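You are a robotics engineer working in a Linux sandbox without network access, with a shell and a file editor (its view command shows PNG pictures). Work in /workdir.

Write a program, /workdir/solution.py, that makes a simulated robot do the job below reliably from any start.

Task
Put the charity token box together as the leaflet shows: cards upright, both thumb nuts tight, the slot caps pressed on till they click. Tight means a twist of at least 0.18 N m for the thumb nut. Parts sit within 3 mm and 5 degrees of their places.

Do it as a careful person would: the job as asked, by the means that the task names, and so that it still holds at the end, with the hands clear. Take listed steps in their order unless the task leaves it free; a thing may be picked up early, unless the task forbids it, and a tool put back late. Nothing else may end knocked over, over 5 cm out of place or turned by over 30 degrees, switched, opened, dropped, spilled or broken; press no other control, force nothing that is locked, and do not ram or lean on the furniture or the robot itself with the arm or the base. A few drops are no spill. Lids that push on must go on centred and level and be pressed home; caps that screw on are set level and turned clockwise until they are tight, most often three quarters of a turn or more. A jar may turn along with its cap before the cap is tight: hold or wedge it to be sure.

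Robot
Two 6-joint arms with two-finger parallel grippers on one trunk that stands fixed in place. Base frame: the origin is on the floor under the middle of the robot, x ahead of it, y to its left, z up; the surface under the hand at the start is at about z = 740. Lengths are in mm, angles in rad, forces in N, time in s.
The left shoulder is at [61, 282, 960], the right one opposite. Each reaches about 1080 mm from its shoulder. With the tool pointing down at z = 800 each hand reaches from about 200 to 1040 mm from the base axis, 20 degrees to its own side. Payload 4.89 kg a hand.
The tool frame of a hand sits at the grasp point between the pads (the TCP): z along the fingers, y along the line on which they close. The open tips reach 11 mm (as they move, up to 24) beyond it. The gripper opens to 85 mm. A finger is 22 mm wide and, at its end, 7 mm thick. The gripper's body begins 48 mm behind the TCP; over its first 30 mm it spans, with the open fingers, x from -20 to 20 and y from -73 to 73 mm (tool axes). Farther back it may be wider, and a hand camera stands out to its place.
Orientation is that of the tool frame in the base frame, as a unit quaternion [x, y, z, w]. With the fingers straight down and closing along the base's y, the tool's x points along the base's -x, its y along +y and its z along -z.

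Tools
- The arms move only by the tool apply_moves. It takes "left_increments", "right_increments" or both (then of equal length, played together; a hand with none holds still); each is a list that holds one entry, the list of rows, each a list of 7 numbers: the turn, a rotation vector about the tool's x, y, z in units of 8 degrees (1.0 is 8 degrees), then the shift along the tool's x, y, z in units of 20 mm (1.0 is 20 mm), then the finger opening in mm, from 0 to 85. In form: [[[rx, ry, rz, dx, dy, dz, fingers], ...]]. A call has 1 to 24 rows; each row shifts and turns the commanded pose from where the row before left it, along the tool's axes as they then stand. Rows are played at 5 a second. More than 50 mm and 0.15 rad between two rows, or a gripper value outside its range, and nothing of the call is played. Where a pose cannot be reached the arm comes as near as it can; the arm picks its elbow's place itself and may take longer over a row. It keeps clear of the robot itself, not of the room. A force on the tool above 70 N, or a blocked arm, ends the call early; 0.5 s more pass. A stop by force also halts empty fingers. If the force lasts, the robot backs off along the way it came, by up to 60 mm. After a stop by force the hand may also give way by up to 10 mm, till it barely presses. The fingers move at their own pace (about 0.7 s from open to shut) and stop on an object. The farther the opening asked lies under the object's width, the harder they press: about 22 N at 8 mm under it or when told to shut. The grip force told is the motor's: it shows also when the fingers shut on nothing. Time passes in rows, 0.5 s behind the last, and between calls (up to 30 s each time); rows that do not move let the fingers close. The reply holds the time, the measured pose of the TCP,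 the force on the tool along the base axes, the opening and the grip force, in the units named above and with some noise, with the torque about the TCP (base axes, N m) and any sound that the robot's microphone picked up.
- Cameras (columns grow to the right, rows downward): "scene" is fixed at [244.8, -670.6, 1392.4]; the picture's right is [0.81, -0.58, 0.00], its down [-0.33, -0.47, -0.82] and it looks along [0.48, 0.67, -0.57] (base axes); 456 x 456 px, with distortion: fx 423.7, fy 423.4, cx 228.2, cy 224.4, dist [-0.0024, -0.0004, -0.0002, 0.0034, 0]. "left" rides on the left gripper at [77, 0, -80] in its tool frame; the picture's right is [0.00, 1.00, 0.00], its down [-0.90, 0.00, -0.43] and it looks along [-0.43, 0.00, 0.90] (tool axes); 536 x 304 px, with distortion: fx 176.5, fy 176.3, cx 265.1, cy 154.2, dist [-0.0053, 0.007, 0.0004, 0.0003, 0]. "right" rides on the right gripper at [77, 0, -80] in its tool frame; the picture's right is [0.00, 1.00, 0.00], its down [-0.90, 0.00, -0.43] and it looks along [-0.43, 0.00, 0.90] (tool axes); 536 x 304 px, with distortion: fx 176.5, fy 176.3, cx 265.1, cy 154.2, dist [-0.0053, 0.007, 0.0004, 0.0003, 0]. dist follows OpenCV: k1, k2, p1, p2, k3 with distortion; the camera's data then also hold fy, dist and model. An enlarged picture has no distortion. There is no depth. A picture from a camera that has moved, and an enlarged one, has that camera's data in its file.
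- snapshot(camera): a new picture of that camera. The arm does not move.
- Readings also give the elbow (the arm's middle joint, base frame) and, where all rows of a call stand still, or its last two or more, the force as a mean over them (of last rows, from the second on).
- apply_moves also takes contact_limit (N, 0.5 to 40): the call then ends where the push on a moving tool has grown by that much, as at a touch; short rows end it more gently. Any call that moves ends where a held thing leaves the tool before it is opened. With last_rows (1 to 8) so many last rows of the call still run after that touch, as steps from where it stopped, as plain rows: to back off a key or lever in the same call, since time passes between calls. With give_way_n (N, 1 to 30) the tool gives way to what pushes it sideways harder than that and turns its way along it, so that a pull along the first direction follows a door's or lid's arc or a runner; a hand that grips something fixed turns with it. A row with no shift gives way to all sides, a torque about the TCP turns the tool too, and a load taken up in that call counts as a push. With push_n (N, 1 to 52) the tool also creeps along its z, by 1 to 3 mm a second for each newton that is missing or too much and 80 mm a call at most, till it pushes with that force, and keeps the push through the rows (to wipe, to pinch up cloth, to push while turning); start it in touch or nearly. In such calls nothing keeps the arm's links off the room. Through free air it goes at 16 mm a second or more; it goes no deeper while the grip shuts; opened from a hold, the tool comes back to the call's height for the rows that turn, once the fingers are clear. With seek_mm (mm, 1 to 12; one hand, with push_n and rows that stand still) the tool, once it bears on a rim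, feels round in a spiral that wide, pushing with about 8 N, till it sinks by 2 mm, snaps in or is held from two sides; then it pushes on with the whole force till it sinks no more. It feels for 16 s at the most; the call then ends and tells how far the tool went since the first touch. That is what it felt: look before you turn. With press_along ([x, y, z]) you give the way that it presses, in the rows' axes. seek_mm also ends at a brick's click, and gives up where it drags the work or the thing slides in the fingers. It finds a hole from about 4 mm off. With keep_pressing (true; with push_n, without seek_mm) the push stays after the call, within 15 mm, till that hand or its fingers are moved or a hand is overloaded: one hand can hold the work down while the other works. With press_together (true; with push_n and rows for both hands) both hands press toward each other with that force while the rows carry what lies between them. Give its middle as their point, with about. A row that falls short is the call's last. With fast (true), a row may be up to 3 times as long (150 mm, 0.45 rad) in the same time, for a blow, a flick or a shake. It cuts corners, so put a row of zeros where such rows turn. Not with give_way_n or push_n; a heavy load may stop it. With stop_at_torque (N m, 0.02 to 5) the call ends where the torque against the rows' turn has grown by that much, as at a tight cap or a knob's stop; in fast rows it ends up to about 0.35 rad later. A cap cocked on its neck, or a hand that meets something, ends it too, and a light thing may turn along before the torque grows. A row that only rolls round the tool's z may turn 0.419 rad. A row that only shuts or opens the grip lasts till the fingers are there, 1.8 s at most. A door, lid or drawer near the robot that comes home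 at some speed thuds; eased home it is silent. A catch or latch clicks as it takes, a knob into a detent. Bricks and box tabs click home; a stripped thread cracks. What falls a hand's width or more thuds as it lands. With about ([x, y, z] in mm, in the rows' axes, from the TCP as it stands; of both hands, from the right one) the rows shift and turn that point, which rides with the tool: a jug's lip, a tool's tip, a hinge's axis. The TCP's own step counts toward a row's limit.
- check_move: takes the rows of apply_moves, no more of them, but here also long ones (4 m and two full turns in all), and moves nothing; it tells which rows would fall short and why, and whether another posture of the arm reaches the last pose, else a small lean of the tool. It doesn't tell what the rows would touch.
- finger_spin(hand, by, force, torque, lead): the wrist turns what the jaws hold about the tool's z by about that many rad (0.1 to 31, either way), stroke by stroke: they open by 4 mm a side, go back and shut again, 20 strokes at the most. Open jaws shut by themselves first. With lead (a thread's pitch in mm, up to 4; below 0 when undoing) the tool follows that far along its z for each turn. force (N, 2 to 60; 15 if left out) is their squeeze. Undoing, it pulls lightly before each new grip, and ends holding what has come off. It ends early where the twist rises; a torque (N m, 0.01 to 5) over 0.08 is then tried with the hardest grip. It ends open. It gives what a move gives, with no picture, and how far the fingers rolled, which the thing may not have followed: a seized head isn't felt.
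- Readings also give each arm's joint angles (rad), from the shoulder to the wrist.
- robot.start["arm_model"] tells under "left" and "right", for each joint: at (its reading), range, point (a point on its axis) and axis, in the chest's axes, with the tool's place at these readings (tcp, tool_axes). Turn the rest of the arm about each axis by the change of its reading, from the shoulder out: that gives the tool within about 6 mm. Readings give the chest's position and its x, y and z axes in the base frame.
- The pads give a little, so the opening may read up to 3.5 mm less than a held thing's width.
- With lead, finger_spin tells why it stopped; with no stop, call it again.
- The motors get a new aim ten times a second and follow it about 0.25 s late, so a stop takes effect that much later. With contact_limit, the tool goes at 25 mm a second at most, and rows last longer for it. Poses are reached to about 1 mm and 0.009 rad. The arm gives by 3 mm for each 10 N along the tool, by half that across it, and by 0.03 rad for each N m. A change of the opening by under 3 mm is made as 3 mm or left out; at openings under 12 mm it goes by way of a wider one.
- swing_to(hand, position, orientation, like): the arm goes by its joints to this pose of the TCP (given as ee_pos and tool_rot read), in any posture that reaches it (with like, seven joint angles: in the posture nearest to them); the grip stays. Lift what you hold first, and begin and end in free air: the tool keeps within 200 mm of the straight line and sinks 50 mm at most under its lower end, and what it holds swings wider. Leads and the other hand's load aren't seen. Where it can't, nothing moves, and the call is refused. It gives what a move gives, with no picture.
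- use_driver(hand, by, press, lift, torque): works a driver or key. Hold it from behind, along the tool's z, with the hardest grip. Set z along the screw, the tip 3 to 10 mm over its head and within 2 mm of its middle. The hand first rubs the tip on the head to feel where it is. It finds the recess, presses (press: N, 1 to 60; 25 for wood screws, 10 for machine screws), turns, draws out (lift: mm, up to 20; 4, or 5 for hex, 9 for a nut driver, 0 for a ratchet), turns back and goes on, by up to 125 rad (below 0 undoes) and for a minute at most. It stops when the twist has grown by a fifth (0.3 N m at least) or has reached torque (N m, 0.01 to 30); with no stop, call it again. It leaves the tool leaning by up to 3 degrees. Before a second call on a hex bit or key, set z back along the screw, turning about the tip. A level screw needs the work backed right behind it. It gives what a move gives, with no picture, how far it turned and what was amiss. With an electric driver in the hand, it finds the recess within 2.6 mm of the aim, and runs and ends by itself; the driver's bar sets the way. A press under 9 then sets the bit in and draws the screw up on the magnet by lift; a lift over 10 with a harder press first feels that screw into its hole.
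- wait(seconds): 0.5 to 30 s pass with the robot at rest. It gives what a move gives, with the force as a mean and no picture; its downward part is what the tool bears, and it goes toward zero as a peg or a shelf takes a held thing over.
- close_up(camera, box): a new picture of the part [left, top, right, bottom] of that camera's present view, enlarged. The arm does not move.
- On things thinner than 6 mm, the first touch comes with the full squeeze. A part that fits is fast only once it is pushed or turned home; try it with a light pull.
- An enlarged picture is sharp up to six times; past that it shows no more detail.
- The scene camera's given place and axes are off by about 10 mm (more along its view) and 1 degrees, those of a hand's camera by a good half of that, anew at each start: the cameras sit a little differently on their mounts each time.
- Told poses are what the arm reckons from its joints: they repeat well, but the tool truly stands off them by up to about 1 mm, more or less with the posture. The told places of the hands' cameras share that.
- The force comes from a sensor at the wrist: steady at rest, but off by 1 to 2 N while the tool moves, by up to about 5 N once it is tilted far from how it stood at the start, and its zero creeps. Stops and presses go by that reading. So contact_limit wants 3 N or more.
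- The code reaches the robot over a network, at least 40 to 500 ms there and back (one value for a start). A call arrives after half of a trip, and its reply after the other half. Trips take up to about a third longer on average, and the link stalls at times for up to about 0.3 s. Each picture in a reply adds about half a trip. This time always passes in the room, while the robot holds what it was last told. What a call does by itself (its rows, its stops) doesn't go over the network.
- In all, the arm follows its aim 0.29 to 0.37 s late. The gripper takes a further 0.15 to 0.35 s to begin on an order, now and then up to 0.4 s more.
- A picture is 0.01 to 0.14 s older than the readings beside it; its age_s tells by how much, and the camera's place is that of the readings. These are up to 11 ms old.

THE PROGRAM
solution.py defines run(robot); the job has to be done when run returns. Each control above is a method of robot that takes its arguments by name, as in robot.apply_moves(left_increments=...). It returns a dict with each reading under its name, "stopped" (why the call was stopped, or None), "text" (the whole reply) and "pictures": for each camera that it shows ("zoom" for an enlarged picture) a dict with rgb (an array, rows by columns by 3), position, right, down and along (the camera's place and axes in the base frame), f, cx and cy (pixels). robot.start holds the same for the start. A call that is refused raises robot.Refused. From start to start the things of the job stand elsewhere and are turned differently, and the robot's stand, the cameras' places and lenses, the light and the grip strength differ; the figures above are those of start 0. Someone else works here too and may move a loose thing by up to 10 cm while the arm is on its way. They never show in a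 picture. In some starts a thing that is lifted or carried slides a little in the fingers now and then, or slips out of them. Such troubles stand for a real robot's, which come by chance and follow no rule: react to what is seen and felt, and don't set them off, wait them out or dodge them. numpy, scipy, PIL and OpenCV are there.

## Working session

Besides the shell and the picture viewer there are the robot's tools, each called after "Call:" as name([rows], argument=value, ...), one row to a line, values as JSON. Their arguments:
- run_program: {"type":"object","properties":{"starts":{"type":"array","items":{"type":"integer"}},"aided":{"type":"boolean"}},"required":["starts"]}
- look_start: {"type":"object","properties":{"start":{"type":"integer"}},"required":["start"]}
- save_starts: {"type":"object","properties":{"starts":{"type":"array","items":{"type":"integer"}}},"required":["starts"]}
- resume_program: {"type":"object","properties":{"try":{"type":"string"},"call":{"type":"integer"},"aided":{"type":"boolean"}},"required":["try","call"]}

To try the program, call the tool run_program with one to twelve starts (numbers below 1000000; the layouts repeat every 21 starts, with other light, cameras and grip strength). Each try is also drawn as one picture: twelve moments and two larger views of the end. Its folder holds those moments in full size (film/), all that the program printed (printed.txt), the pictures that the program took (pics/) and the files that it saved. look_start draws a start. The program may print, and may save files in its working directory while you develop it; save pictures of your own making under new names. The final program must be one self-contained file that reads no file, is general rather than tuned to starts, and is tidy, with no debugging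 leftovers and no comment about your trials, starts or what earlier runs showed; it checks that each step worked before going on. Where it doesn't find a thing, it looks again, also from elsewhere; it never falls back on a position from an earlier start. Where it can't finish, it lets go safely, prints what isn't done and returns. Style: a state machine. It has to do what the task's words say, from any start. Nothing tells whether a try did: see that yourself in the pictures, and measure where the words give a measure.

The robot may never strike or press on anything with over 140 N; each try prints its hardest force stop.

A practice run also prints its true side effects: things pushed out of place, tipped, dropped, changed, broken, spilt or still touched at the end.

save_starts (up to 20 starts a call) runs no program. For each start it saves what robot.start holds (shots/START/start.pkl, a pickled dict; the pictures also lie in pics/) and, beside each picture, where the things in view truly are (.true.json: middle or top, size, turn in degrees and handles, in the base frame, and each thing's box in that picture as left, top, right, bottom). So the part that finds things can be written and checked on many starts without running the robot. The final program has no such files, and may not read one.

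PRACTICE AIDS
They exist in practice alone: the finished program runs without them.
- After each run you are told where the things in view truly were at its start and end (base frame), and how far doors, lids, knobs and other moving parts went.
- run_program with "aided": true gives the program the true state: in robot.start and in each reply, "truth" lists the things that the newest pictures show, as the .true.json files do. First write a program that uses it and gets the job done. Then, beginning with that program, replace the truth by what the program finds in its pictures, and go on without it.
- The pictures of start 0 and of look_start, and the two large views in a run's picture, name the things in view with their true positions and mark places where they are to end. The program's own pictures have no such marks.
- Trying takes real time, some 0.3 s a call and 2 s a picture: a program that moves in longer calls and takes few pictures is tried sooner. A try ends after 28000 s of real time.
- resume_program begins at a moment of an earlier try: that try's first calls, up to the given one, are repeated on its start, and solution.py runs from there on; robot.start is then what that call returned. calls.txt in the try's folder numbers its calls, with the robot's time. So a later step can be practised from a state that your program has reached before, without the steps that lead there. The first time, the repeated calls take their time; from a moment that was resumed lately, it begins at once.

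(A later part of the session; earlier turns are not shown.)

```bash
cd /workdir; cat dev/src/p1_geom.py dev/src/p2_arm.py dev/src/p3_shapes.py
```

```text
"""Puts the charity token box together: cards, tubes, top plate, thumb nuts, slot caps.

The hand cameras find the parts by colour and measure them by their edges. Each part is planned,
picked, measured in the fingers, set in under a force limit and looked at again. Parts that no
arm can take straight to their place are first moved to a free spot. `Job` is the state machine.

Lengths are in mm, angles in rad, forces in N; places are in the robot's base frame.
"""
from copy import copy
from dataclasses import dataclass
from functools import cache, cached_property, partial

import cv2
import numpy as np
from scipy import ndimage
from scipy.spatial.transform import Rotation

deg = np.radians

TABLE = 740.0                       # height of the table top
AREA = (520, 1200, -720, 800)       # x and y range of the table that is searched
CLEAR = TABLE + 160                 # all that travels stays above this height
UP = np.array([0.0, 0.0, 1.0])
DOWN = np.diag([-1.0, 1.0, -1.0])   # tool pointing down, camera on the robot's side


# ---------------------------------------------------------------------------------- geometry

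def turn(rotvec):
    return Rotation.from_rotvec(rotvec).as_matrix()


def rotvec(R):
    return Rotation.from_matrix(R).as_rotvec()


def spin(angle):
    c, s = np.cos(angle), np.sin(angle)
    return np.array([[c, -s, 0], [s, c, 0], [0, 0, 1]])


def wrap(angle, period=2 * np.pi):
    return (angle + period / 2) % period - period / 2


def swing(a, b):
    """The shortest turn from direction a to direction b, as a rotation vector."""
    axis = np.cross(a, b)
    size = np.linalg.norm(axis)
    return axis * np.arctan2(size, a @ b) / max(size, 1e-12)


class Pose:
    """A place p and an orientation R. Calling it carries points into the outer frame."""

    def __init__(self, p=(0, 0, 0), R=np.eye(3)):
        self.p, self.R = np.array(p, float), np.array(R, float)

    def __matmul__(self, other):
        return Pose(self(other.p), self.R @ other.R)

    def __call__(self, points):
        return np.asarray(points) @ self.R.T + self.p

    def inverse(self):
        return Pose(-self.p @ self.R, self.R.T)

    def shifted(self, by):
        return Pose(self.p + by, self.R)

    def raised(self, by):
        return self.shifted(by * UP)

    def turned(self, by):
        return Pose(self.p, turn(by) @ self.R)

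    @property
    def yaw(self):
        return np.arctan2(self.R[1, 0], self.R[0, 0])

    @property
    def tilt(self):
        return np.arccos(np.clip(self.R[2, 2], -1, 1))


def circle(radius, x=0.0, y=0.0, corners=48):
    a = np.linspace(0, 2 * np.pi, corners, endpoint=False)
    return np.c_[x + radius * np.cos(a), y + radius * np.sin(a)]


def oblong(length, width, x=0.0, y=0.0):
    return np.array([[1, 1], [-1, 1], [-1, -1], [1, -1]]) * [length / 2, width / 2] + [x, y]


def prism(outline, *heights):
    """The corners of a flat outline at each of the heights."""
    return np.vstack([np.c_[outline, np.full(len(outline), z)] for z in heights])


def block(xs, ys, zs):
    return np.array([[x, y, z] for x in xs for y in ys for z in zs], float)


def hull(points):
    """Indices of the convex hull of points in a plane, in order."""
    return cv2.convexHull(np.float32(points), returnPoints=False).ravel()


# -------------------------------------------------------------------------------------- arms

def fingertip(opening):
    """How far the fingertips reach beyond the TCP."""
    return np.interp(opening, [0, 10, 28, 50, 60, 72, 85], [24, 24.2, 23.6, 20.9, 19, 15.7, 11])


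def finger_blocks(opening):
    """Pads, their backings and the links of both fingers as x, y, z ranges in the tool frame."""
    w, tip = opening / 2, fingertip(opening)
    one = [((-11, 11), (w, w + 7), (tip - 38, tip)),
           ((-8, 8), (w, w + 13), (tip - 40, tip - 6)),
           ((-14, 14), (w, w + 20), (tip - 56, tip - 32)),
           ((-14, 14), (w, w + 31), (tip - 62, tip - 40))]
    return [(xs, (side * ys[0], side * ys[1]), zs) for xs, ys, zs in one for side in (1, -1)]


def body_blocks(opening):
    """The rest of the hand in the same form."""
    w = 66 + opening / 8.5
    return [((-22, 22), (-55, 55), (-70, -46)),     # palm
            ((-24, 24), (-w, w), (-105, -62)),      # knuckles
            ((-60, 42), (-42, 42), (-190, -72)),    # housing
            ((42, 104), (-24, 24), (-132, -71))]    # camera


NOTHING = np.empty((0, 3))
CAMERA = Pose([77, 0, -80], turn([0, -deg(25.5), 0]) @ spin(deg(90)))   # in the tool frame


@cache
def hand_points(opening):
    """Points all through the hand, in the tool frame."""
    return np.vstack([block(*(np.linspace(a, b, int(abs(b - a) / step) + 2) for a, b in ranges))
                      for blocks, step in ((finger_blocks(opening), 9), (body_blocks(opening), 17))
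                      for ranges in blocks])


def backed_off(tool, corners, gap=15):
    """The tool, drawn up in the plane of its jaws till its tips are that far past the corners."""
    way = UP - tool.R[2, 1] * tool.R[:, 1]
    way /= np.linalg.norm(way)
    tips = tool(block([-11, 11], [0], [fingertip(0)]))
    return tool.shifted(way * (gap + max(25, np.max(corners @ way) - np.min(tips @ way))))


class Arm:
    """One arm: what it can reach, how it moves and what its camera sees."""

    STRETCH = 812       # farthest distance from the shoulder to the first wrist joint
    ROLL = 2.8          # farthest roll of the tool from the arm's plane

    def __init__(self, link, side):
        self.link, self.side = link, side
        self.sign = 1 if side == "left" else -1
        self.shoulder = np.add(link.reading["chest position"], [60, 420 * self.sign, 0])
        self.home = Pose([530, 490 * self.sign, 1060],      # its camera faces the table's middle
                         spin(deg(-56) * self.sign) @ turn([0, deg(-36), 0]) @ DOWN)
        self.lens = link.robot.start["pictures"][side]
        self.mount = Pose()     # the camera's true place in the frame of its told place
        self.asked = 85.0       # the opening last asked for
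        self.load = NOTHING     # points of what it holds, in the tool frame

    def read(self, name):
        return self.link.reading[f"{self.side}_{name}"]

    @property
    def pose(self):
        return Pose(self.read("ee_pos"), Rotation.from_quat(self.read("tool_rot")).as_matrix())

    def posture(self, p, R):
        """For tool poses: the wrist's three joints from the hand inward, and the tool's roll."""
        outer = p - 242 * R[..., 2]
        x, y, _ = np.moveaxis(outer - self.shoulder, -1, 0)
        bearing = np.arctan2(y, x) + self.sign * np.arcsin(134 / np.maximum(np.hypot(x, y), 134))
        across = np.stack([-np.sin(bearing), np.cos(bearing), 0 * bearing], axis=-1)
        ahead = np.cross(R[..., 2], across)
        ahead /= np.linalg.norm(ahead, axis=-1, keepdims=True)
        middle = outer - 100 * ahead
        roll = np.arctan2(-np.sum(R[..., 1] * ahead, -1), -np.sum(R[..., 0] * ahead, -1))
        return (outer, middle, middle + 134 * self.sign * across), roll

    def stretch(self, p, R):
        return np.linalg.norm(self.posture(p, R)[0][2] - self.shoulder, axis=-1)

    def bearing(self, point):
        """The yaw at which the tool is not rolled when it points down at the point."""
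        return -self.posture(point, DOWN)[1]

    def angles(self, tool):
        """The tool's yaw, counted the way the wrist can get there, and its lean as a turn."""
        lean = swing(-UP, tool.R[:, 2])
        about = self.bearing(tool.p) + self.posture(tool.p, tool.R)[1]
        return about + wrap(Pose(R=turn(-lean) @ tool.R @ DOWN).yaw - about), lean

    def outward(self, point):
        """The axis about which the tool leans away from the shoulder."""
        x, y, _ = point - self.shoulder
        return np.array([y, -x, 0]) / np.hypot(x, y)

    def eased(self, tool):
        """The pose, leaning outward and then drawn in as far as it takes to reach it."""
        axis = self.outward(tool.p)
        while (stretch := self.stretch(tool.p, tool.R)) > self.STRETCH:
            leaning = tool.turned(axis * deg(0.5))
            if self.stretch(leaning.p, leaning.R) < stretch - 0.3:
                tool = leaning
            else:
                tool = tool.shifted(np.cross(axis, UP) * 3)
        return tool

    def between(self, start, end, step=45, bow=0.0):
        """Reachable poses one row apart from start to end, bowed aside by a share of the way."""
        (yaw0, lean0), (yaw1, lean1) = self.angles(start), self.angles(end)
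        way, turning = end.p - start.p, np.linalg.norm(lean1 - lean0 + (yaw1 - yaw0) * UP)
        count = int(max(np.linalg.norm(way) * np.hypot(1, 2.2 * bow) / step, turning / 0.13)) + 1
        return [self.eased(Pose(start.p + t * way + bow * np.sin(np.pi * t) * np.cross(way, UP),
                                turn(lean0 + t * (lean1 - lean0))
                                @ spin(yaw0 + t * (yaw1 - yaw0)) @ DOWN))
                for t in np.arange(1, count + 1) / count]

    def play(self, rows, **options):
        rows = [[float(v) for v in row] + [float(self.asked)] for row in rows]
        return self.link.call("apply_moves", **{f"{self.side}_increments": [rows]}, **options)

    def follow(self, poses, **options):
        """Moves through the poses; tells why it stopped early, if it did."""
        rows, last = [], self.pose
        for pose in poses:
            roll, way = rotvec(last.R.T @ pose.R), pose.p - last.p
            count = int(max(np.linalg.norm(roll) / 0.145, np.linalg.norm(way) / 49)) + 1
            for i in range(count):
                axes = last.R @ turn(roll * i / count)
                rows.append(np.r_[roll / deg(8), way @ axes / 20] / count)
            last = pose
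        for first in range(0, len(rows), 24):
            stopped = self.play(rows[first:first + 24], **options)["stopped"]
            if stopped:
                return stopped
        return None

    def move(self, goal, step=45, **options):
        return self.follow(self.between(self.pose, goal, step), **options)

    def aloft(self, tool):
        """The pose, raised till the hand and what it holds are clear of all on the table."""
        lowest = self.eased(tool)(np.r_[hand_points(0.0), self.load])[:, 2].min()
        return tool.raised(max(0.0, CLEAR - lowest))

    def travel(self, goal):
        """Goes up, across and down to the goal."""
        corners = [self.pose, self.aloft(self.pose), self.aloft(goal), goal]
        return self.follow([pose for a, b in zip(corners, corners[1:])
                            for pose in self.between(a, b)])

    def grip(self, opening):
        """Asks for an opening and tells the opening that the fingers came to."""
        self.asked = min(opening, 85.0)
        self.play([np.zeros(6)])
        return self.read("opening")

    def push(self, force, rows, **options):
        """Pushes straight down."""
        down = [float(v) for v in -self.pose.R[2]]
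        self.play(np.zeros((rows, 6)), push_n=force, press_along=down, **options)

    def park(self):
        if np.linalg.norm(self.pose.p - self.home.p) > 10:
            self.travel(self.home)

    def viewpoint(self, point, distance, roll, slant):
        """A pose that has the point in the part of the picture that the fingers leave free."""
        axis, yaw = self.outward(point), self.bearing(point) + np.clip(roll, -2.6, 2.6)
        for angle in deg(np.arange(60)):
            R = turn(axis * angle) @ spin(yaw) @ turn([0, -slant, 0]) @ DOWN
            tool = Pose(point - R @ (CAMERA.p + distance * np.array([-0.2, 0, 0.98])), R)
            if self.stretch(tool.p, tool.R) <= self.STRETCH:
                break
        return self.eased(tool)

    def look(self, points=None):
        """An enlarged picture that takes in the points, or a wide one."""
        height, width = self.lens["rgb"].shape[:2]
        middle, half = np.array([width / 2, 0.0]), 0.32 * width
        if points is not None:
            rays = (self.pose @ CAMERA @ self.mount).inverse()(points)
            pixels = rays[:, :2] / np.maximum(rays[:, 2:], 1) * self.lens["f"]
            pixels = np.clip(pixels + [self.lens["cx"], self.lens["cy"]], 0, [width, height])
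            middle = (pixels.min(0) + pixels.max(0)) / 2
            half = np.clip(np.max(np.ptp(pixels, axis=0) * [1, width / height]) / 2, 50, width / 2)
        half = half * np.array([1, height / width])
        middle = np.clip(middle, half, [width, height] - half)
        box = [int(round(v)) for v in (*(middle - half), *(middle + half))]
        return View(self, self.link.call("close_up", camera=self.side, box=box)["pictures"]["zoom"])


class Link:
    """The calls to the robot, and its newest readings."""

    def __init__(self, robot):
        self.robot, self.reading = robot, robot.start
        self.heard = ""

    def call(self, name, **arguments):
        reply = getattr(self.robot, name)(**arguments)
        if "left_ee_pos" in reply:
            self.reading = reply
        self.heard += str(reply.get("heard") or "")
        return reply


# ------------------------------------------------------------------------------------- parts

# A colour is told by the logarithms of red over green, blue over green and brightness, each less
# the bare table's. Its tint weighs log R, G, B so that it falls by about 1 at the part's edge.
COLOURS = {
    "table": (lambda r, b, v: (abs(r) < 0.06) & (abs(b) < 0.07) & (v > -0.5), None),
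    "green": (lambda r, b, v: (r < -0.24) & (b < 0.2) & (v < -0.35), (-1.8, 1.2, 0)),
    "red": (lambda r, b, v: r > 0.4, (1.2, -1.2, 0)),
    "yellow": (lambda r, b, v: b < -0.35, (0.3, 0.9, -1.2)),
    "blue": (lambda r, b, v: (r < -0.22) & (b > 0.33), (-0.5, -0.7, 1.2)),
    "black": (lambda r, b, v: (abs(r) < 0.18) & (abs(b - 0.15) < 0.2) & (v < -0.5), (-1.2, 0, 0)),
    "white": (lambda r, b, v: (b - r > 0.09) & (r > -0.11) & (v > 0), (0, 0, 3.0)),
    "clear": (lambda r, b, v: (abs(r + 0.16) < 0.09) & (b > 0.04) & (abs(v + 0.23) < 0.32),
              (-2.0, -4.0, 6.0)),
}
OPENING = (-0.6, -0.6, -0.6)    # tint of a slot or hole, which is darker than what is round it
ANY_YAW = 24                    # so many yaws stand for all


@dataclass(eq=False)
class Contour:
    """A closed edge in a part's frame: the silhouette of the points, or a loop on one face."""
    points: np.ndarray
    face: int = 0               # 1 for a loop on the top, -1 for one on the underside
    sign: int = 1               # -1 where the part's colour is outside the loop
    tint: tuple = None          # the part's own if left out
    beside: np.ndarray = None   # corners of a piece outside whose silhouette alone it shows


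@dataclass(frozen=True)
class Hold:
    """A way to take a part between the jaws."""
    width: float
    depth: float                # height on the lying part down to which the fingers go
    offset: float = 0.0         # along x
    yaw: float = 0.0            # 0: the jaws close along y
    lying: Pose = Pose()        # the part in the frame in which these are measured
    gap: float = 18.0           # how much wider than the part the jaws open to take it
    parting: float = 10.0       # and to leave it
    cost: float = 0.0           # how much it is avoided


@dataclass(eq=False)
class Shape:
    """A kind of part. Its frame has the origin in the middle of its underside."""
    outline: np.ndarray
    height: float
    contours: list
    holds: tuple = ()
    ways: int = 2               # at how many yaws it fits its place
    lean: float = 0.0           # how far the tool may lean when it sets the part in
    entry: float = 0.0          # height over its seat at which it can first touch
    play: float = 2.8           # height over its seat within which it has surely gone in
    rest: float = 0.0           # height over the table at which it waits
    tilts: tuple = (0.0,)       # about x, at which it can come to rest in its place

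    @property
    def corners(self):
        return prism(self.outline, 0, self.height)

    @cached_property
    def points(self):
        """Points all through the part."""
        rim = np.vstack([np.linspace(a, b, int(np.linalg.norm(b - a) / 15) + 1, endpoint=False)
                         for a, b in zip(self.outline, np.roll(self.outline, 1, axis=0))])
        return prism(np.r_[rim, rim / 2], 0, self.height / 2, self.height)

    @property
    def middle(self):
        return self.height / 2 * UP

    @property
    def round(self):
        return np.ptp(np.linalg.norm(self.outline, axis=1)) < 0.1 and len(self.outline) > 4

    @property
    def yaws(self):
        """At how many yaws round the part a hold is tried."""
        return ANY_YAW if self.round else 2

    def turned(self, by):
        """The pose after a turn about its middle."""
        return Pose(self.middle, turn(by)) @ Pose(-self.middle)


ROW = {"blue": -68.0, "yellow": 0.0, "red": 68.0}   # places along the base, as on the leaflet
STUDS = {"left": -135.0, "right": 135.0}
TUBE_LINE, CARD_LINE = 18.0, -44.0                  # places across the base
FLOOR, RIM, SHOULDER, STUD_TIP = 17.8, 27.5, 116.0, 139.0       # heights on the base

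PLATE_OUTLINE = np.array([[149, 14], [106, 30.5], [-106, 30.5], [-149, 14],
                          [-149, -14], [-106, -30.5], [106, -30.5], [149, -14]])
KNURL = np.r_[prism(circle(13.0), 5), prism(circle(13.85), 6, 16), prism(circle(13.5), 17)]
FLANGE = np.r_[prism(circle(28.5), 6.5, 18), prism(circle(27.7), 19)]
BY_ITS_FACES, ON_ITS_FACE = Hold(4, 24), Pose([0, 25, 2], turn([np.pi / 2, 0, 0]))
SIDELONG, UPTURNED = turn([0, np.pi / 2, 0]), turn([0, np.pi, 0])

BASE = Shape(oblong(300, 120), FLOOR, [Contour(prism(oblong(300, 120), 1, 17))])
SOCKETS = Shape(BASE.outline, FLOOR, BASE.contours + [
    Contour(prism(circle(25.8, x, TUBE_LINE), RIM), face=1, tint=(-1.2, -1.2, -1.2))
    for x in ROW.values()])
BASE_SOLIDS = ([BASE.corners]
               + [prism(circle(30, x, TUBE_LINE), RIM) for x in ROW.values()]
               + [prism(oblong(60, 14, x, CARD_LINE), RIM) for x in ROW.values()]
               + [prism(circle(7, x, TUBE_LINE), STUD_TIP) for x in STUDS.values()])
AROUND_BOX = prism(oblong(350, 170), 10)
RACK = Shape(oblong(40, 116), 16, [Contour(prism(oblong(40, 116), 1, 16))])
CARD = Shape(oblong(50, 4), 50, [Contour(prism(oblong(50, 4), 0, 50))],
             holds=(BY_ITS_FACES, *(Hold(50, 0.5, 0, yaw, ON_ITS_FACE, gap=8, parting=6, cost=200)
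                                    for yaw in deg([0, 90, 180, 270]))),
             lean=deg(56), entry=9, play=4.5, rest=5, tilts=(0.0, deg(10), deg(-10)))
TUBE = Shape(circle(25), 102.6, [Contour(prism(circle(25), 0, 102.6))],
             holds=(Hold(50, 70), Hold(50, 15, lying=Pose([-51, 0, 25], SIDELONG))),
             ways=ANY_YAW, lean=deg(16), entry=10)
PLATE = Shape(PLATE_OUTLINE, 12,
              [Contour(prism(PLATE_OUTLINE, 12), face=1)]
              + [Contour(prism(circle(radius, x), 12), face=1, sign=-1)
                 for radius, places in ((26.1, ROW), (3.6, STUDS)) for x in places.values()],
              holds=(Hold(61, 2.8), *(Hold(20, 2.8, x, np.pi / 2, cost=34) for x in (34, -34))),
              ways=1, lean=deg(21), entry=STUD_TIP - SHOULDER)
NUT = Shape(circle(13.9), 17,
            [Contour(KNURL), Contour(prism(circle(7.5), 0, 5), beside=KNURL),
             Contour(prism(circle(3.15), 17), face=1, tint=OPENING),
             Contour(prism(circle(3.15), 0), face=-1, tint=OPENING)],
            holds=(Hold(27.5, 4.5), Hold(27.5, 2.8), Hold(27.5, 2, lying=Pose(17 * UP, UPTURNED)),
                   Hold(27.5, 5, lying=Pose([-11, 0, 14], SIDELONG)),
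                   Hold(17, 5, yaw=np.pi / 2, lying=Pose([-8.5, 0, 14], SIDELONG))),
            ways=ANY_YAW, lean=deg(1), entry=11, play=8)
CAP = Shape(circle(28.5), 19,
            [Contour(FLANGE), Contour(prism(circle(23), 0, 6.5), beside=FLANGE),
             Contour(prism(oblong(31.5, 3.6), 19), face=1, tint=OPENING),
             Contour(prism(oblong(31.5, 3.6), 0), face=-1, tint=OPENING)],
            holds=(Hold(57, 8.5), Hold(57, 3), Hold(57, 2, lying=Pose(19 * UP, UPTURNED)),
                   Hold(57, 18, lying=Pose([-13, 0, 28.5], SIDELONG))),
            lean=deg(16), entry=5.5)


@dataclass(eq=False)
class Part:
    shape: Shape
    colour: str
    pose: Pose = None       # None while it is lost

    @property
    def middle(self):
        return self.pose(self.shape.middle)

    @property
    def corners(self):
        return self.pose(self.shape.corners)

    def is_like(self, other):
        return (self.shape, self.colour) == (other.shape, other.colour)


@dataclass(eq=False)
class Place:
    """Where a part belongs."""
    name: str
    shape: Shape
    colour: str
    seat: Pose              # in the frame of the box's base
    part: Part = None
    done: bool = False
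    fault: str = "is not in its place"
    tries: int = 0
    misses: int = 0         # insertions that did not go deep enough
    inspected: bool = False     # whether the box was looked over while this place was next

    def mark(self, fault):
        self.done, self.fault = not fault, fault

    def vacate(self):
        self.part = None
        self.mark(Place.fault)


def leaflet():
    """The places in the order in which they are filled."""
    top = SHOULDER + PLATE.height
    return ([Place(f"{colour} card", CARD, colour, Pose([x, CARD_LINE, FLOOR]))
             for colour, x in ROW.items()]
            + [Place(f"tube behind the {colour} card", TUBE, "clear", Pose([x, TUBE_LINE, FLOOR]))
               for colour, x in reversed(ROW.items())]
            + [Place("top plate", PLATE, "white", Pose([0, TUBE_LINE, SHOULDER]))]
            + [Place(f"{side} thumb nut", NUT, "black", Pose([x, TUBE_LINE, top]))
               for side, x in STUDS.items()]
            + [Place(f"{colour} cap", CAP, colour, Pose([x, TUBE_LINE, top - CAP.entry]))
               for colour, x in ROW.items()])
```

```bash
cd /workdir; cat dev/src/p5_plan.py; sed -n 292,302p dev/src/p6_job.py; cat dev/probe.py; cat dev/t7.py
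```

```text
# ---------------------------------------------------------------------------------- planning

LEANS = deg(np.arange(-55, 56, 5))      # of the tool on a part, about its closing axis
MOST_LEAN = deg(63)                     # of the tool from straight down


def cells(points):
    """Row and column in the maps of the table for points."""
    index = np.int32(np.round((points[..., :2] - MAP_ORIGIN) / CELL))
    return np.clip(index[..., 1], 0, MAP_SIZE[1] - 1), np.clip(index[..., 0], 0, MAP_SIZE[0] - 1)


class Relief:
    """How high things stand on the table, and how near to them an arm would come."""

    MARGINS = ((14, 4.0), (8, 8.0), (4, 25.0), (2, np.inf))     # a gap, the cost of having less

    def __init__(self, table, ground, solids):
        self.table, self.heights = table, ground.copy()
        for corners in sorted(solids, key=lambda c: c[:, 2].max()):
            fill(self.heights, (corners[:, :2] - MAP_ORIGIN) / CELL, corners[:, 2].max())
        self.widened = cache(lambda gap: cv2.dilate(self.heights, disc(gap / CELL)))

    def headroom(self, points, gap):
        """How far the points are above all that is within the gap beside them."""
        return np.min(points[..., 2] - self.widened(gap)[cells(points)], axis=-1)

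    def wrist_headroom(self, arm, p, R):
        joints = arm.posture(p, R)[0]
        chain = [*joints, joints[2] + 0.3 * (arm.shoulder - joints[2])]
        return self.headroom(np.stack([a + t * (b - a) for a, b in zip(chain, chain[1:])
                                       for t in np.linspace(0, 1, 7)], axis=-2), 46) - 48

    def hand_cost(self, points):
        return sum(np.where(self.headroom(points, gap) < min(gap - 2, 2), cost, 0)
                   for gap, cost in self.MARGINS)

    def free_spots(self, shape, lying):
        """Poses on bare table with room for the part lying so, the roomiest and nearest first."""
        room = CELL * ndimage.distance_transform_edt(self.table & (self.heights <= TABLE))
        middles = block(range(600, 900, 20), range(-440, 560, 20), [TABLE])
        distances = np.hypot(middles[:, 0] - 600, 0.6 * middles[:, 1])
        spots = []
        for yaw in range(0, 360 if lying.tilt else 1 if shape.round else 180, 30):
            pose = Pose(-lying(shape.corners)[:, 2].min() * UP, spin(deg(yaw))) @ lying
            gaps = room[cells(pose(shape.points) + middles[:, None])].min(axis=1)
            costs = np.where(gaps >= 22, distances - 4 * np.minimum(gaps, 60), np.inf)
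            while np.isfinite(costs.min()):
                middle = middles[costs.argmin()]
                spots.append((costs.min(), pose.shifted(middle)))
                costs[np.linalg.norm(middles - middle, axis=1) < 45] = np.inf
        return [pose for _, pose in sorted(spots, key=lambda spot: spot[0])]

    def low_route(self, arm, goal):
        """Poses that take a load to the goal close over the table, round or over what is tall."""
        start, body = arm.pose, np.r_[hand_points(round(arm.read("opening"))), arm.load]
        inland = cv2.erode(np.uint8(self.table), disc(50 / CELL))
        routes = []
        for bow in (0, 0.1, -0.1, 0.2, -0.2, 0.35, -0.35, 0.5, -0.5):
            tools = [start] + arm.between(start, goal, 20, bow)
            apart = np.maximum(abs(np.subtract.outer(*[range(len(tools))] * 2)) - 1, 0)
            for _ in range(2):      # a change of height may change the lean
                needed = [tool.p[2] + 25 - min(self.headroom(tool(body), 14),
                                               self.wrist_headroom(arm, tool.p, tool.R) + 10)
                          for tool in tools]
                needed[-1] = max(needed[-1], goal.p[2])
                ramps = np.max(needed - 30 * apart, axis=1)
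                heights = np.minimum(np.maximum.accumulate(ramps),
                                     np.maximum.accumulate(ramps[::-1])[::-1])
                tools = [arm.eased(tool.raised(z - tool.p[2])) for tool, z in zip(tools, heights)]
            cost = sum(tool(arm.load)[:, 2].min() - TABLE + 40 + 200 * (not inland[cells(tool.p)])
                       + 100 * (arm.stretch(tool.p, tool.R) > arm.STRETCH - 3) for tool in tools)
            routes.append((cost, tools))
        tools = min(routes, key=lambda route: route[0])[1]
        return arm.between(start, tools[0], 15) + tools[1:] + arm.between(tools[-1], goal, 20)


@cache
def grips(shape, hold):
    """Tool poses in the part's frame as p and R by lean and yaw, and what each lean costs."""
    height = hold.lying(shape.corners)[:, 2].max()
    frames = [Pose(R=spin(2 * np.pi * k / shape.yaws)) @ hold.lying.inverse()
              @ Pose([hold.offset, 0, 0], spin(hold.yaw)) for k in range(shape.yaws)]
    poses, costs = [], []
    for lean in LEANS:
        tip = hold.depth + 11 * abs(np.sin(lean))
        covered = np.clip(height - tip, 0, 35 * np.cos(lean))
        R = turn([0, -lean, 0]) @ DOWN
        tool = Pose([covered / 2 * np.tan(lean), 0, tip] - fingertip(hold.width) * R[:, 2], R)
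        poses.append([frame @ tool for frame in frames])
        costs.append([3 * max(0, 10 - covered) + hold.cost])
    return (np.array([[pose.p for pose in row] for row in poses]),
            np.array([[pose.R for pose in row] for row in poses]), np.array(costs))


def lean_of(R):
    return np.arccos(np.clip(-R[..., 2, 2], -1, 1))


@dataclass
class Plan:
    cost: float
    arm: Arm
    part: Part
    hold: Hold
    grip: Pose      # the tool in the part's frame
    turn: Pose      # the part in the frame of its goal, by its symmetry
    goal: Pose
    place: Place    # None where the part only goes to a free spot


class Planner:
    """Chooses the arm and the grip that take a part from where it is to a goal."""

    def __init__(self, arms, relief, part, seated=False, failed=()):
        self.arms, self.relief, self.part, self.failed = arms, relief, part, failed
        picks = {(arm, hold): self.costs(arm, hold, part.pose, hold.gap, seated)
                 for arm in arms for hold in part.shape.holds}
        self.picks = {way: costs for way, costs in picks.items() if np.isfinite(costs).any()}

    def costs(self, arm, hold, pose, gap, seated):
        """What it costs the arm to have each of the grips on the part there; inf where it can't."""
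        shape = self.part.shape
        p, R, _ = grips(shape, hold)
        able, lift = (lean_of(R) <= shape.lean, 12 + shape.entry) if seated else (True, 12)
        p, R = pose(p), pose.R @ R
        stretch = np.maximum(arm.stretch(p, R), arm.stretch(p + lift * UP, R))
        if seated and shape is NUT:     # over a stud just out of reach, the nearer arm may ease
            stretch -= max(0, min(a.stretch(pose(55 * UP), DOWN) for a in self.arms) - arm.STRETCH)
        roll, lean = abs(arm.posture(p, R)[1]), lean_of(R)
        wrist = self.relief.wrist_headroom(arm, p, R)
        costs = (np.degrees(lean) / 2 + roll + np.maximum(20 - wrist, 0) / 2
                 + stretch / 200 + np.maximum(stretch - arm.STRETCH + 12, 0) / 3)
        for tool in self.failed:
            costs += 40 * ((np.linalg.norm(p - tool.p, axis=-1) < 20)
                           & (np.linalg.norm(R - tool.R, axis=(-2, -1)) < 0.5))
        able &= (stretch <= arm.STRETCH) & (roll <= arm.ROLL) & (lean <= MOST_LEAN) & (wrist >= 0)
        fingers = hand_points(hold.width)
        hand = np.r_[hand_points(hold.width + gap), fingers[fingers[:, 2] > 0]]
        costs[able] += self.relief.hand_cost(hand @ R[able].transpose(0, 2, 1) + p[able][:, None])
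        return np.where(able, costs, np.inf)

    def towards(self, goal, place=None):
        """The cheapest plan that takes the part straight to the goal, if there is any."""
        shape, best = self.part.shape, None
        for (arm, hold), pick in self.picks.items():
            p, R, weakness = grips(shape, hold)
            leave = self.costs(arm, hold, goal, hold.parting, bool(place))
            for k in range(0, shape.yaws, shape.yaws // shape.ways if place else 1):
                total = pick + weakness + np.roll(leave, -k, axis=1)
                at = np.unravel_index(np.argmin(total), total.shape)
                if total[at] < (best.cost if best else np.inf):
                    best = Plan(total[at], arm, self.part, hold, Pose(p[at], R[at]),
                                Pose(R=spin(2 * np.pi * k / shape.yaws)), goal, place)
        return best

    def relay(self, goal, place):
        """A plan to a free spot from which the goal can be reached.

        A round part that has fallen over and can't be stood up at once is tipped on to its side,
        or laid so that it can be stood up, or at least fetched into the open.
        """
        shape, colour = self.part.shape, self.part.colour
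        tilt = np.degrees(self.part.pose.tilt) * shape.round
        tilts = (0, 75, 90, 180) if tilt > 100 else (0, 90) if tilt > 30 else (0,)
        for angle in tilts if self.picks else ():
            lying = ON_ITS_FACE if shape is CARD else shape.turned([0, deg(angle), 0])
            for spot in self.relief.free_spots(shape, lying)[:100]:
                if not (plan := self.towards(spot)):
                    continue
                onward = Planner(self.arms, self.relief, Part(shape, colour, spot @ plan.turn))
                if angle and (tilt > 100 or onward.towards(Pose([*spot.p[:2], TABLE]))):
                    return plan
                if not angle and onward.towards(goal, place):
                    return plan
        return None
        return bool(self.arm.move(tool.raised(-5), step=2, contact_limit=limit))

    def withdraw(self):
        """Opens the fingers a little and draws them off the part."""
        arm, hold = self.arm, self.plan.hold
        if self.held:
            self.plan.part.pose = arm.pose @ self.held
            self.hold(None)
        arm.grip(max(arm.asked, hold.width + hold.parting))
        arm.move(backed_off(arm.pose, self.plan.part.corners), step=15)



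# ======================================================================== dev probe (not final)
import pickle as _pk, time as _time, traceback as _tb, os as _os
np.set_printoptions(precision=2, suppress=True, linewidth=200)
_LOG = None; _S = dict(n=0, job=None, truth={}, fits=[], views=[], quiet=0)
def _log(*a): print(*a, file=_LOG, flush=True)
_call = Link.call
def _lcall(self, name, **k):
    _S['n'] += 1
    t0 = _time.time(); s0 = self.reading['time_s']
    r = _call(self, name, **k)
    a = _S.setdefault('cost', {}).setdefault(name + ('+' + sorted(k)[-1] if 'push_n' in k else ''), [0, 0, 0]); a[0] += 1; a[1] += round(_time.time() - t0); a[2] += round(self.reading['time_s'] - s0)
    if r.get('truth'): _S['truth'] = r['truth']
    side = k.get('hand') or ('left' if 'left_increments' in k else 'right')
    if name != 'close_up' and (r.get('stopped') or r.get('heard') or name != 'apply_moves' or len(k) > 1):
        extra = ' | '.join(l for l in r['text'].split('\n') if not l.startswith(('time_s', 'left_', 'right_', 'chest', 'left joints', 'right joints', 'truth')))
        extra = extra.replace('the force on the tool changed by as much as was asked; the commanded pose now lies on the row\'s line, as far along as the tool got', 'TOUCH')
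        _log(f"    #{_S['n']} {name} t={r['time_s']} {[x for x in k if not x.endswith('increments')]} p={r[side+'_ee_pos']} F={r[side+'_force']} T={r[side+'_torque']} op={r[side+'_opening']} {extra[:400]}")
    return r
Link.call = _lcall
_vinit = View.__init__
def _vi(self, arm, picture):
    _vinit(self, arm, picture); self.n = _S['n']; self.idx = len(_S['views'])
    _S['views'].append(dict(n=self.n, side=arm.side, pic={**picture, 'rgb': cv2.imencode('.jpg', np.uint8(picture['rgb']), [cv2.IMWRITE_JPEG_QUALITY, 99, cv2.IMWRITE_JPEG_SAMPLING_FACTOR, cv2.IMWRITE_JPEG_SAMPLING_FACTOR_444])[1]}, pos=arm.read('ee_pos'), rot=arm.read('tool_rot'), opening=arm.read('opening'), truth=_S['truth'], state=_S.get('state')))
View.__init__ = _vi
_NAMES = {v: k for k, v in list(globals().items()) if isinstance(v, Shape)}
def _rel(a, b, axes=None):
    A = np.eye(3) if axes is None else axes
    return f"d={(a.p - b.p) @ A} r={np.degrees(rotvec(a.R @ b.R.T) @ A)}"
def _true(shape, colour, pose):
    key = {'CARD': colour + ' cause', 'CAP': colour + ' slot', 'TUBE': 'tube', 'NUT': 'nut', 'PLATE': 'plate', 'BASE': 'base', 'SOCKETS': 'base', 'RACK': 'rack'}[_NAMES[shape]]
    c = pose([0, 0, 69.5 if shape in (BASE, SOCKETS) else shape.height / 2]); T = [t for t in _S['truth'] if key in t['name']]
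    if not T: return ''
    t = min(T, key=lambda t: np.linalg.norm(c - t['centre']))
    return f" TRUE-est={(t['centre'] - c).round(1)} yaw{np.degrees(wrap(deg(t['yaw']) - pose.yaw, np.pi)) * (not shape.round):.1f} tilt{t['tilt']}"
_fit = fit
def fit(views, shape, colour, guess, reach, slack=ON_TABLE, frame=None, calibrate=None):
    pose, s = _fit(views, shape, colour, guess, reach, slack, frame, calibrate)
    if not _S['quiet']:
        _log(f"    fit {_NAMES[shape]} {colour} #{views[-1].n} sup={s:.2f} at={pose.p} {_rel(pose, guess, frame and frame.R)}{_true(shape, colour, pose)}" + (f" mount {calibrate.mount.p} {rotvec(calibrate.mount.R) * 1e3}" if calibrate else ''))
        _S['fits'].append(dict(views=[v.idx for v in views], shape=_NAMES[shape], colour=colour, guess=(guess.p, guess.R), pose=(pose.p, pose.R), reach=reach, slack=slack, frame=frame and (frame.p, frame.R), support=s, state=_S.get('state')))
    return pose, s
def _quiet(f):
    def g(*a, **k):
        _S['quiet'] += 1
        try: return f(*a, **k)
        finally: _S['quiet'] -= 1
    return g
def _nm(p): return f"{_NAMES[p.shape]} {p.colour}"
_notice = _quiet(Job.notice)
def _n(self, views, parts):
    before = {p: p.pose for p in parts}
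    seen = _notice(self, views, parts)
    for p in parts:
        if p in seen and before[p] and np.linalg.norm(p.pose.p - before[p].p) > 3: _log(f"    MOVED {_nm(p)} {before[p].p} -> {p.pose.p} tilt {np.degrees(p.pose.tilt):.0f}{_true(p.shape, p.colour, p.pose)}")
        if p not in seen and (not p.pose or any(v.shows(p.middle) for v in views)): _log(f"    {'UNSEEN' if len(views) > 1 or p is self.plan.part else 'unseen'} {_nm(p)} {p.pose and p.pose.p}{p.pose and _true(p.shape, p.colour, p.pose)}")
    return seen
Job.notice = _n
_ff = _quiet(find_fallen)
def find_fallen(views, table, shape, colour, near):
    t0 = _time.process_time(); pose, s = _ff(views, table, shape, colour, near)
    _log(f"    FALLEN {_NAMES[shape]} {colour} #{views[-1].n} near {near} sup={s:.2f} mid={pose(shape.middle)} tilt {np.degrees(pose.tilt):.0f} cpu {_time.process_time() - t0:.1f}{_true(shape, colour, pose)}")
    _S['fits'].append(dict(views=[v.idx for v in views], shape=_NAMES[shape], colour=colour, near=near, guess=(pose.p, pose.R), pose=(pose.p, pose.R), support=s, state='fallen'))
    return pose, s
_pa = patches
def patches(*a):
    r = _pa(*a); _log('    patches', [(p.round().tolist(), round(float(s), 2)) for p, s in r][:12]); return r
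_lr = Relief.low_route
def _route(self, arm, goal):
    t0 = _time.process_time(); r = _lr(self, arm, goal); h = [t(arm.load)[:, 2].min() - TABLE for t in r]
    _log(f"    route {len(r)} rows, heights {np.int32(h[::3]).tolist()} cpu {_time.process_time() - t0:.1f}"); return r
Relief.low_route = _route
_follow = Arm.follow
def _fo(self, poses, **k):
    r = _follow(self, poses, **k); e = np.linalg.norm(self.pose.p - poses[-1].p)
    if not r and e > 3: _log(f"    SHORT {self.side} by {e:.0f} of {poses[-1].p}")
    return r
Arm.follow = _fo
def _wrap(name):
    f = getattr(Job, name)
    def g(self):
        _S['job'] = self; _S['state'] = name; t0 = _time.process_time()
        if name != 'choose': _log(f"  [{name}] #{_S['n']} t={self.link.reading['time_s']}")
        if name == 'search' and _S['truth']:
            key = {'CARD': 'cause', 'CAP': 'slot', 'TUBE': 'tube', 'NUT': 'nut', 'PLATE': 'plate'}[_NAMES[self.lost.shape]]
            _log('    TRUTH', _nm(self.lost), [(t['name'][:4], t['centre'], t['yaw'], t['tilt']) for t in _S['truth'] if key in t['name']])
        r = f(self)
        if name == 'choose' and r.__name__ == 'locate':
            p = self.plan; t = p.part.pose @ p.grip
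            _log(f"== {p.place.name if p.place else 'RELAY ' + _nm(p.part) + ' to ' + str(p.goal.p[:2]) + ' tilt %.0f' % np.degrees(p.goal.tilt)} from {p.part.pose.p} {p.arm.side} lean {np.degrees(lean_of(t.R)):.0f}/{np.degrees(lean_of((p.goal @ p.turn @ p.grip).R)):.0f} w {p.hold.width} cost {p.cost:.0f} cpu {_time.process_time() - t0:.1f}")
        if name == 'choose' and r.__name__ == 'scan': _log(f"== NOPLAN {self.place.name} cpu {_time.process_time() - t0:.1f}")
        return r
    g.__name__ = name; setattr(Job, name, g)
for _name in STATES_: _wrap(_name)
_run = run
def run(robot):
    global _LOG
    _LOG = open('log.txt', 'w'); t0 = _time.time()
    try: _run(robot)
    except Exception: _log(_tb.format_exc()); print('CRASH', _tb.format_exc()[-600:])
    j = _S['job']; _log(f"END t={j.link.reading['time_s']} calls={_S['n']} views={len(_S['views'])} real={_time.time() - t0:.0f} cpu={_time.process_time():.0f} undone={[p.name for p in j.places if not p.done]}"); _log('COST', _S['cost'])
    _pk.dump(dict(views=_S['views'], fits=_S['fits'], mounts={a.side: (a.mount.p, a.mount.R) for a in j.arms}, start={k: v for k, v in robot.start.items()}), open('data.pkl', 'wb'))
"plans for made-up layouts"
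import sys; sys.path.insert(0,'/workdir/dev')
from jobs import *
from multiprocessing import Pool
K=cached()
def mask(t):
    m=np.zeros(MAP_SIZE[::-1],np.uint8); fill(m,(t.corners[:,:2]-MAP_ORIGIN)/CELL,1); return m>0
def make(seed):
    r=np.random.default_rng(seed); J=mk(K[seed%20]); y0=J.base.pose.p[1]
    J.base.pose=Pose([r.uniform(775,890),y0+r.uniform(-20,20),TABLE],spin(deg(r.uniform(-98,-82))))
    occ=mask(J.base)|(J.ground>TABLE)|~J.table
    rel=[J.rack.pose.inverse()@p.pose for p in J.parts[:3]]
    R={TUBE:(610,1090,-25,430),PLATE:(688,1010,90,260),RACK:(780,950,-300,-228),NUT:(635,1035,-440,150),CAP:(635,1040,-490,50)}
    for t in [J.rack,J.parts[6]]+J.parts[3:6]+J.parts[7:]:
        room=CELL*ndimage.distance_transform_edt(~occ); a=R[t.shape]; yaw0=t.pose.yaw
        for i in range(5000):
            t.pose=Pose([r.uniform(*a[:2]),y0+r.uniform(*a[2:]),TABLE],spin(np.sign(yaw0)*np.pi/2+deg(r.uniform(-35,35)) if t.shape is RACK else r.uniform(-np.pi,np.pi)))
            if room[mask(t)].min()>=26: break
        occ|=mask(t)
    J.parts[6].pose=oriented([],PLATE,J.parts[6].pose)
    for p,q in zip(J.parts,rel): p.pose=J.rack.pose@q
    return J
def one(n):
    J=make(n); o=''
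    for i in range(30):
        p,s=step(J); o+=s+('E' if p and p.part.shape is CARD and p.hold.width>4 else '')
        if not p: break
    return n,o
if __name__=='__main__':
    if len(sys.argv)<2:
        for n in K:
            J=mk(K[n]); T=[J.base,J.rack]+J.parts[3:]; M=[mask(t) for t in T]
            print(n,min(round((CELL*ndimage.distance_transform_edt(~m))[np.any(M[:i]+M[i+1:],0)].min()) for i,m in enumerate(M)),round((CELL*ndimage.distance_transform_edt(J.ground<=TABLE))[np.any(M,0)].min()),end='; ')
        sys.exit()
    ok=0
    for n,o in Pool(2).imap(one,eval(sys.argv[1])):
        if o.endswith('finish') and ')E' not in o: ok+=1
        else: print(n,o[:60]+' ...'+o[60:][-110:],flush=True)
    print('ok',ok)
```

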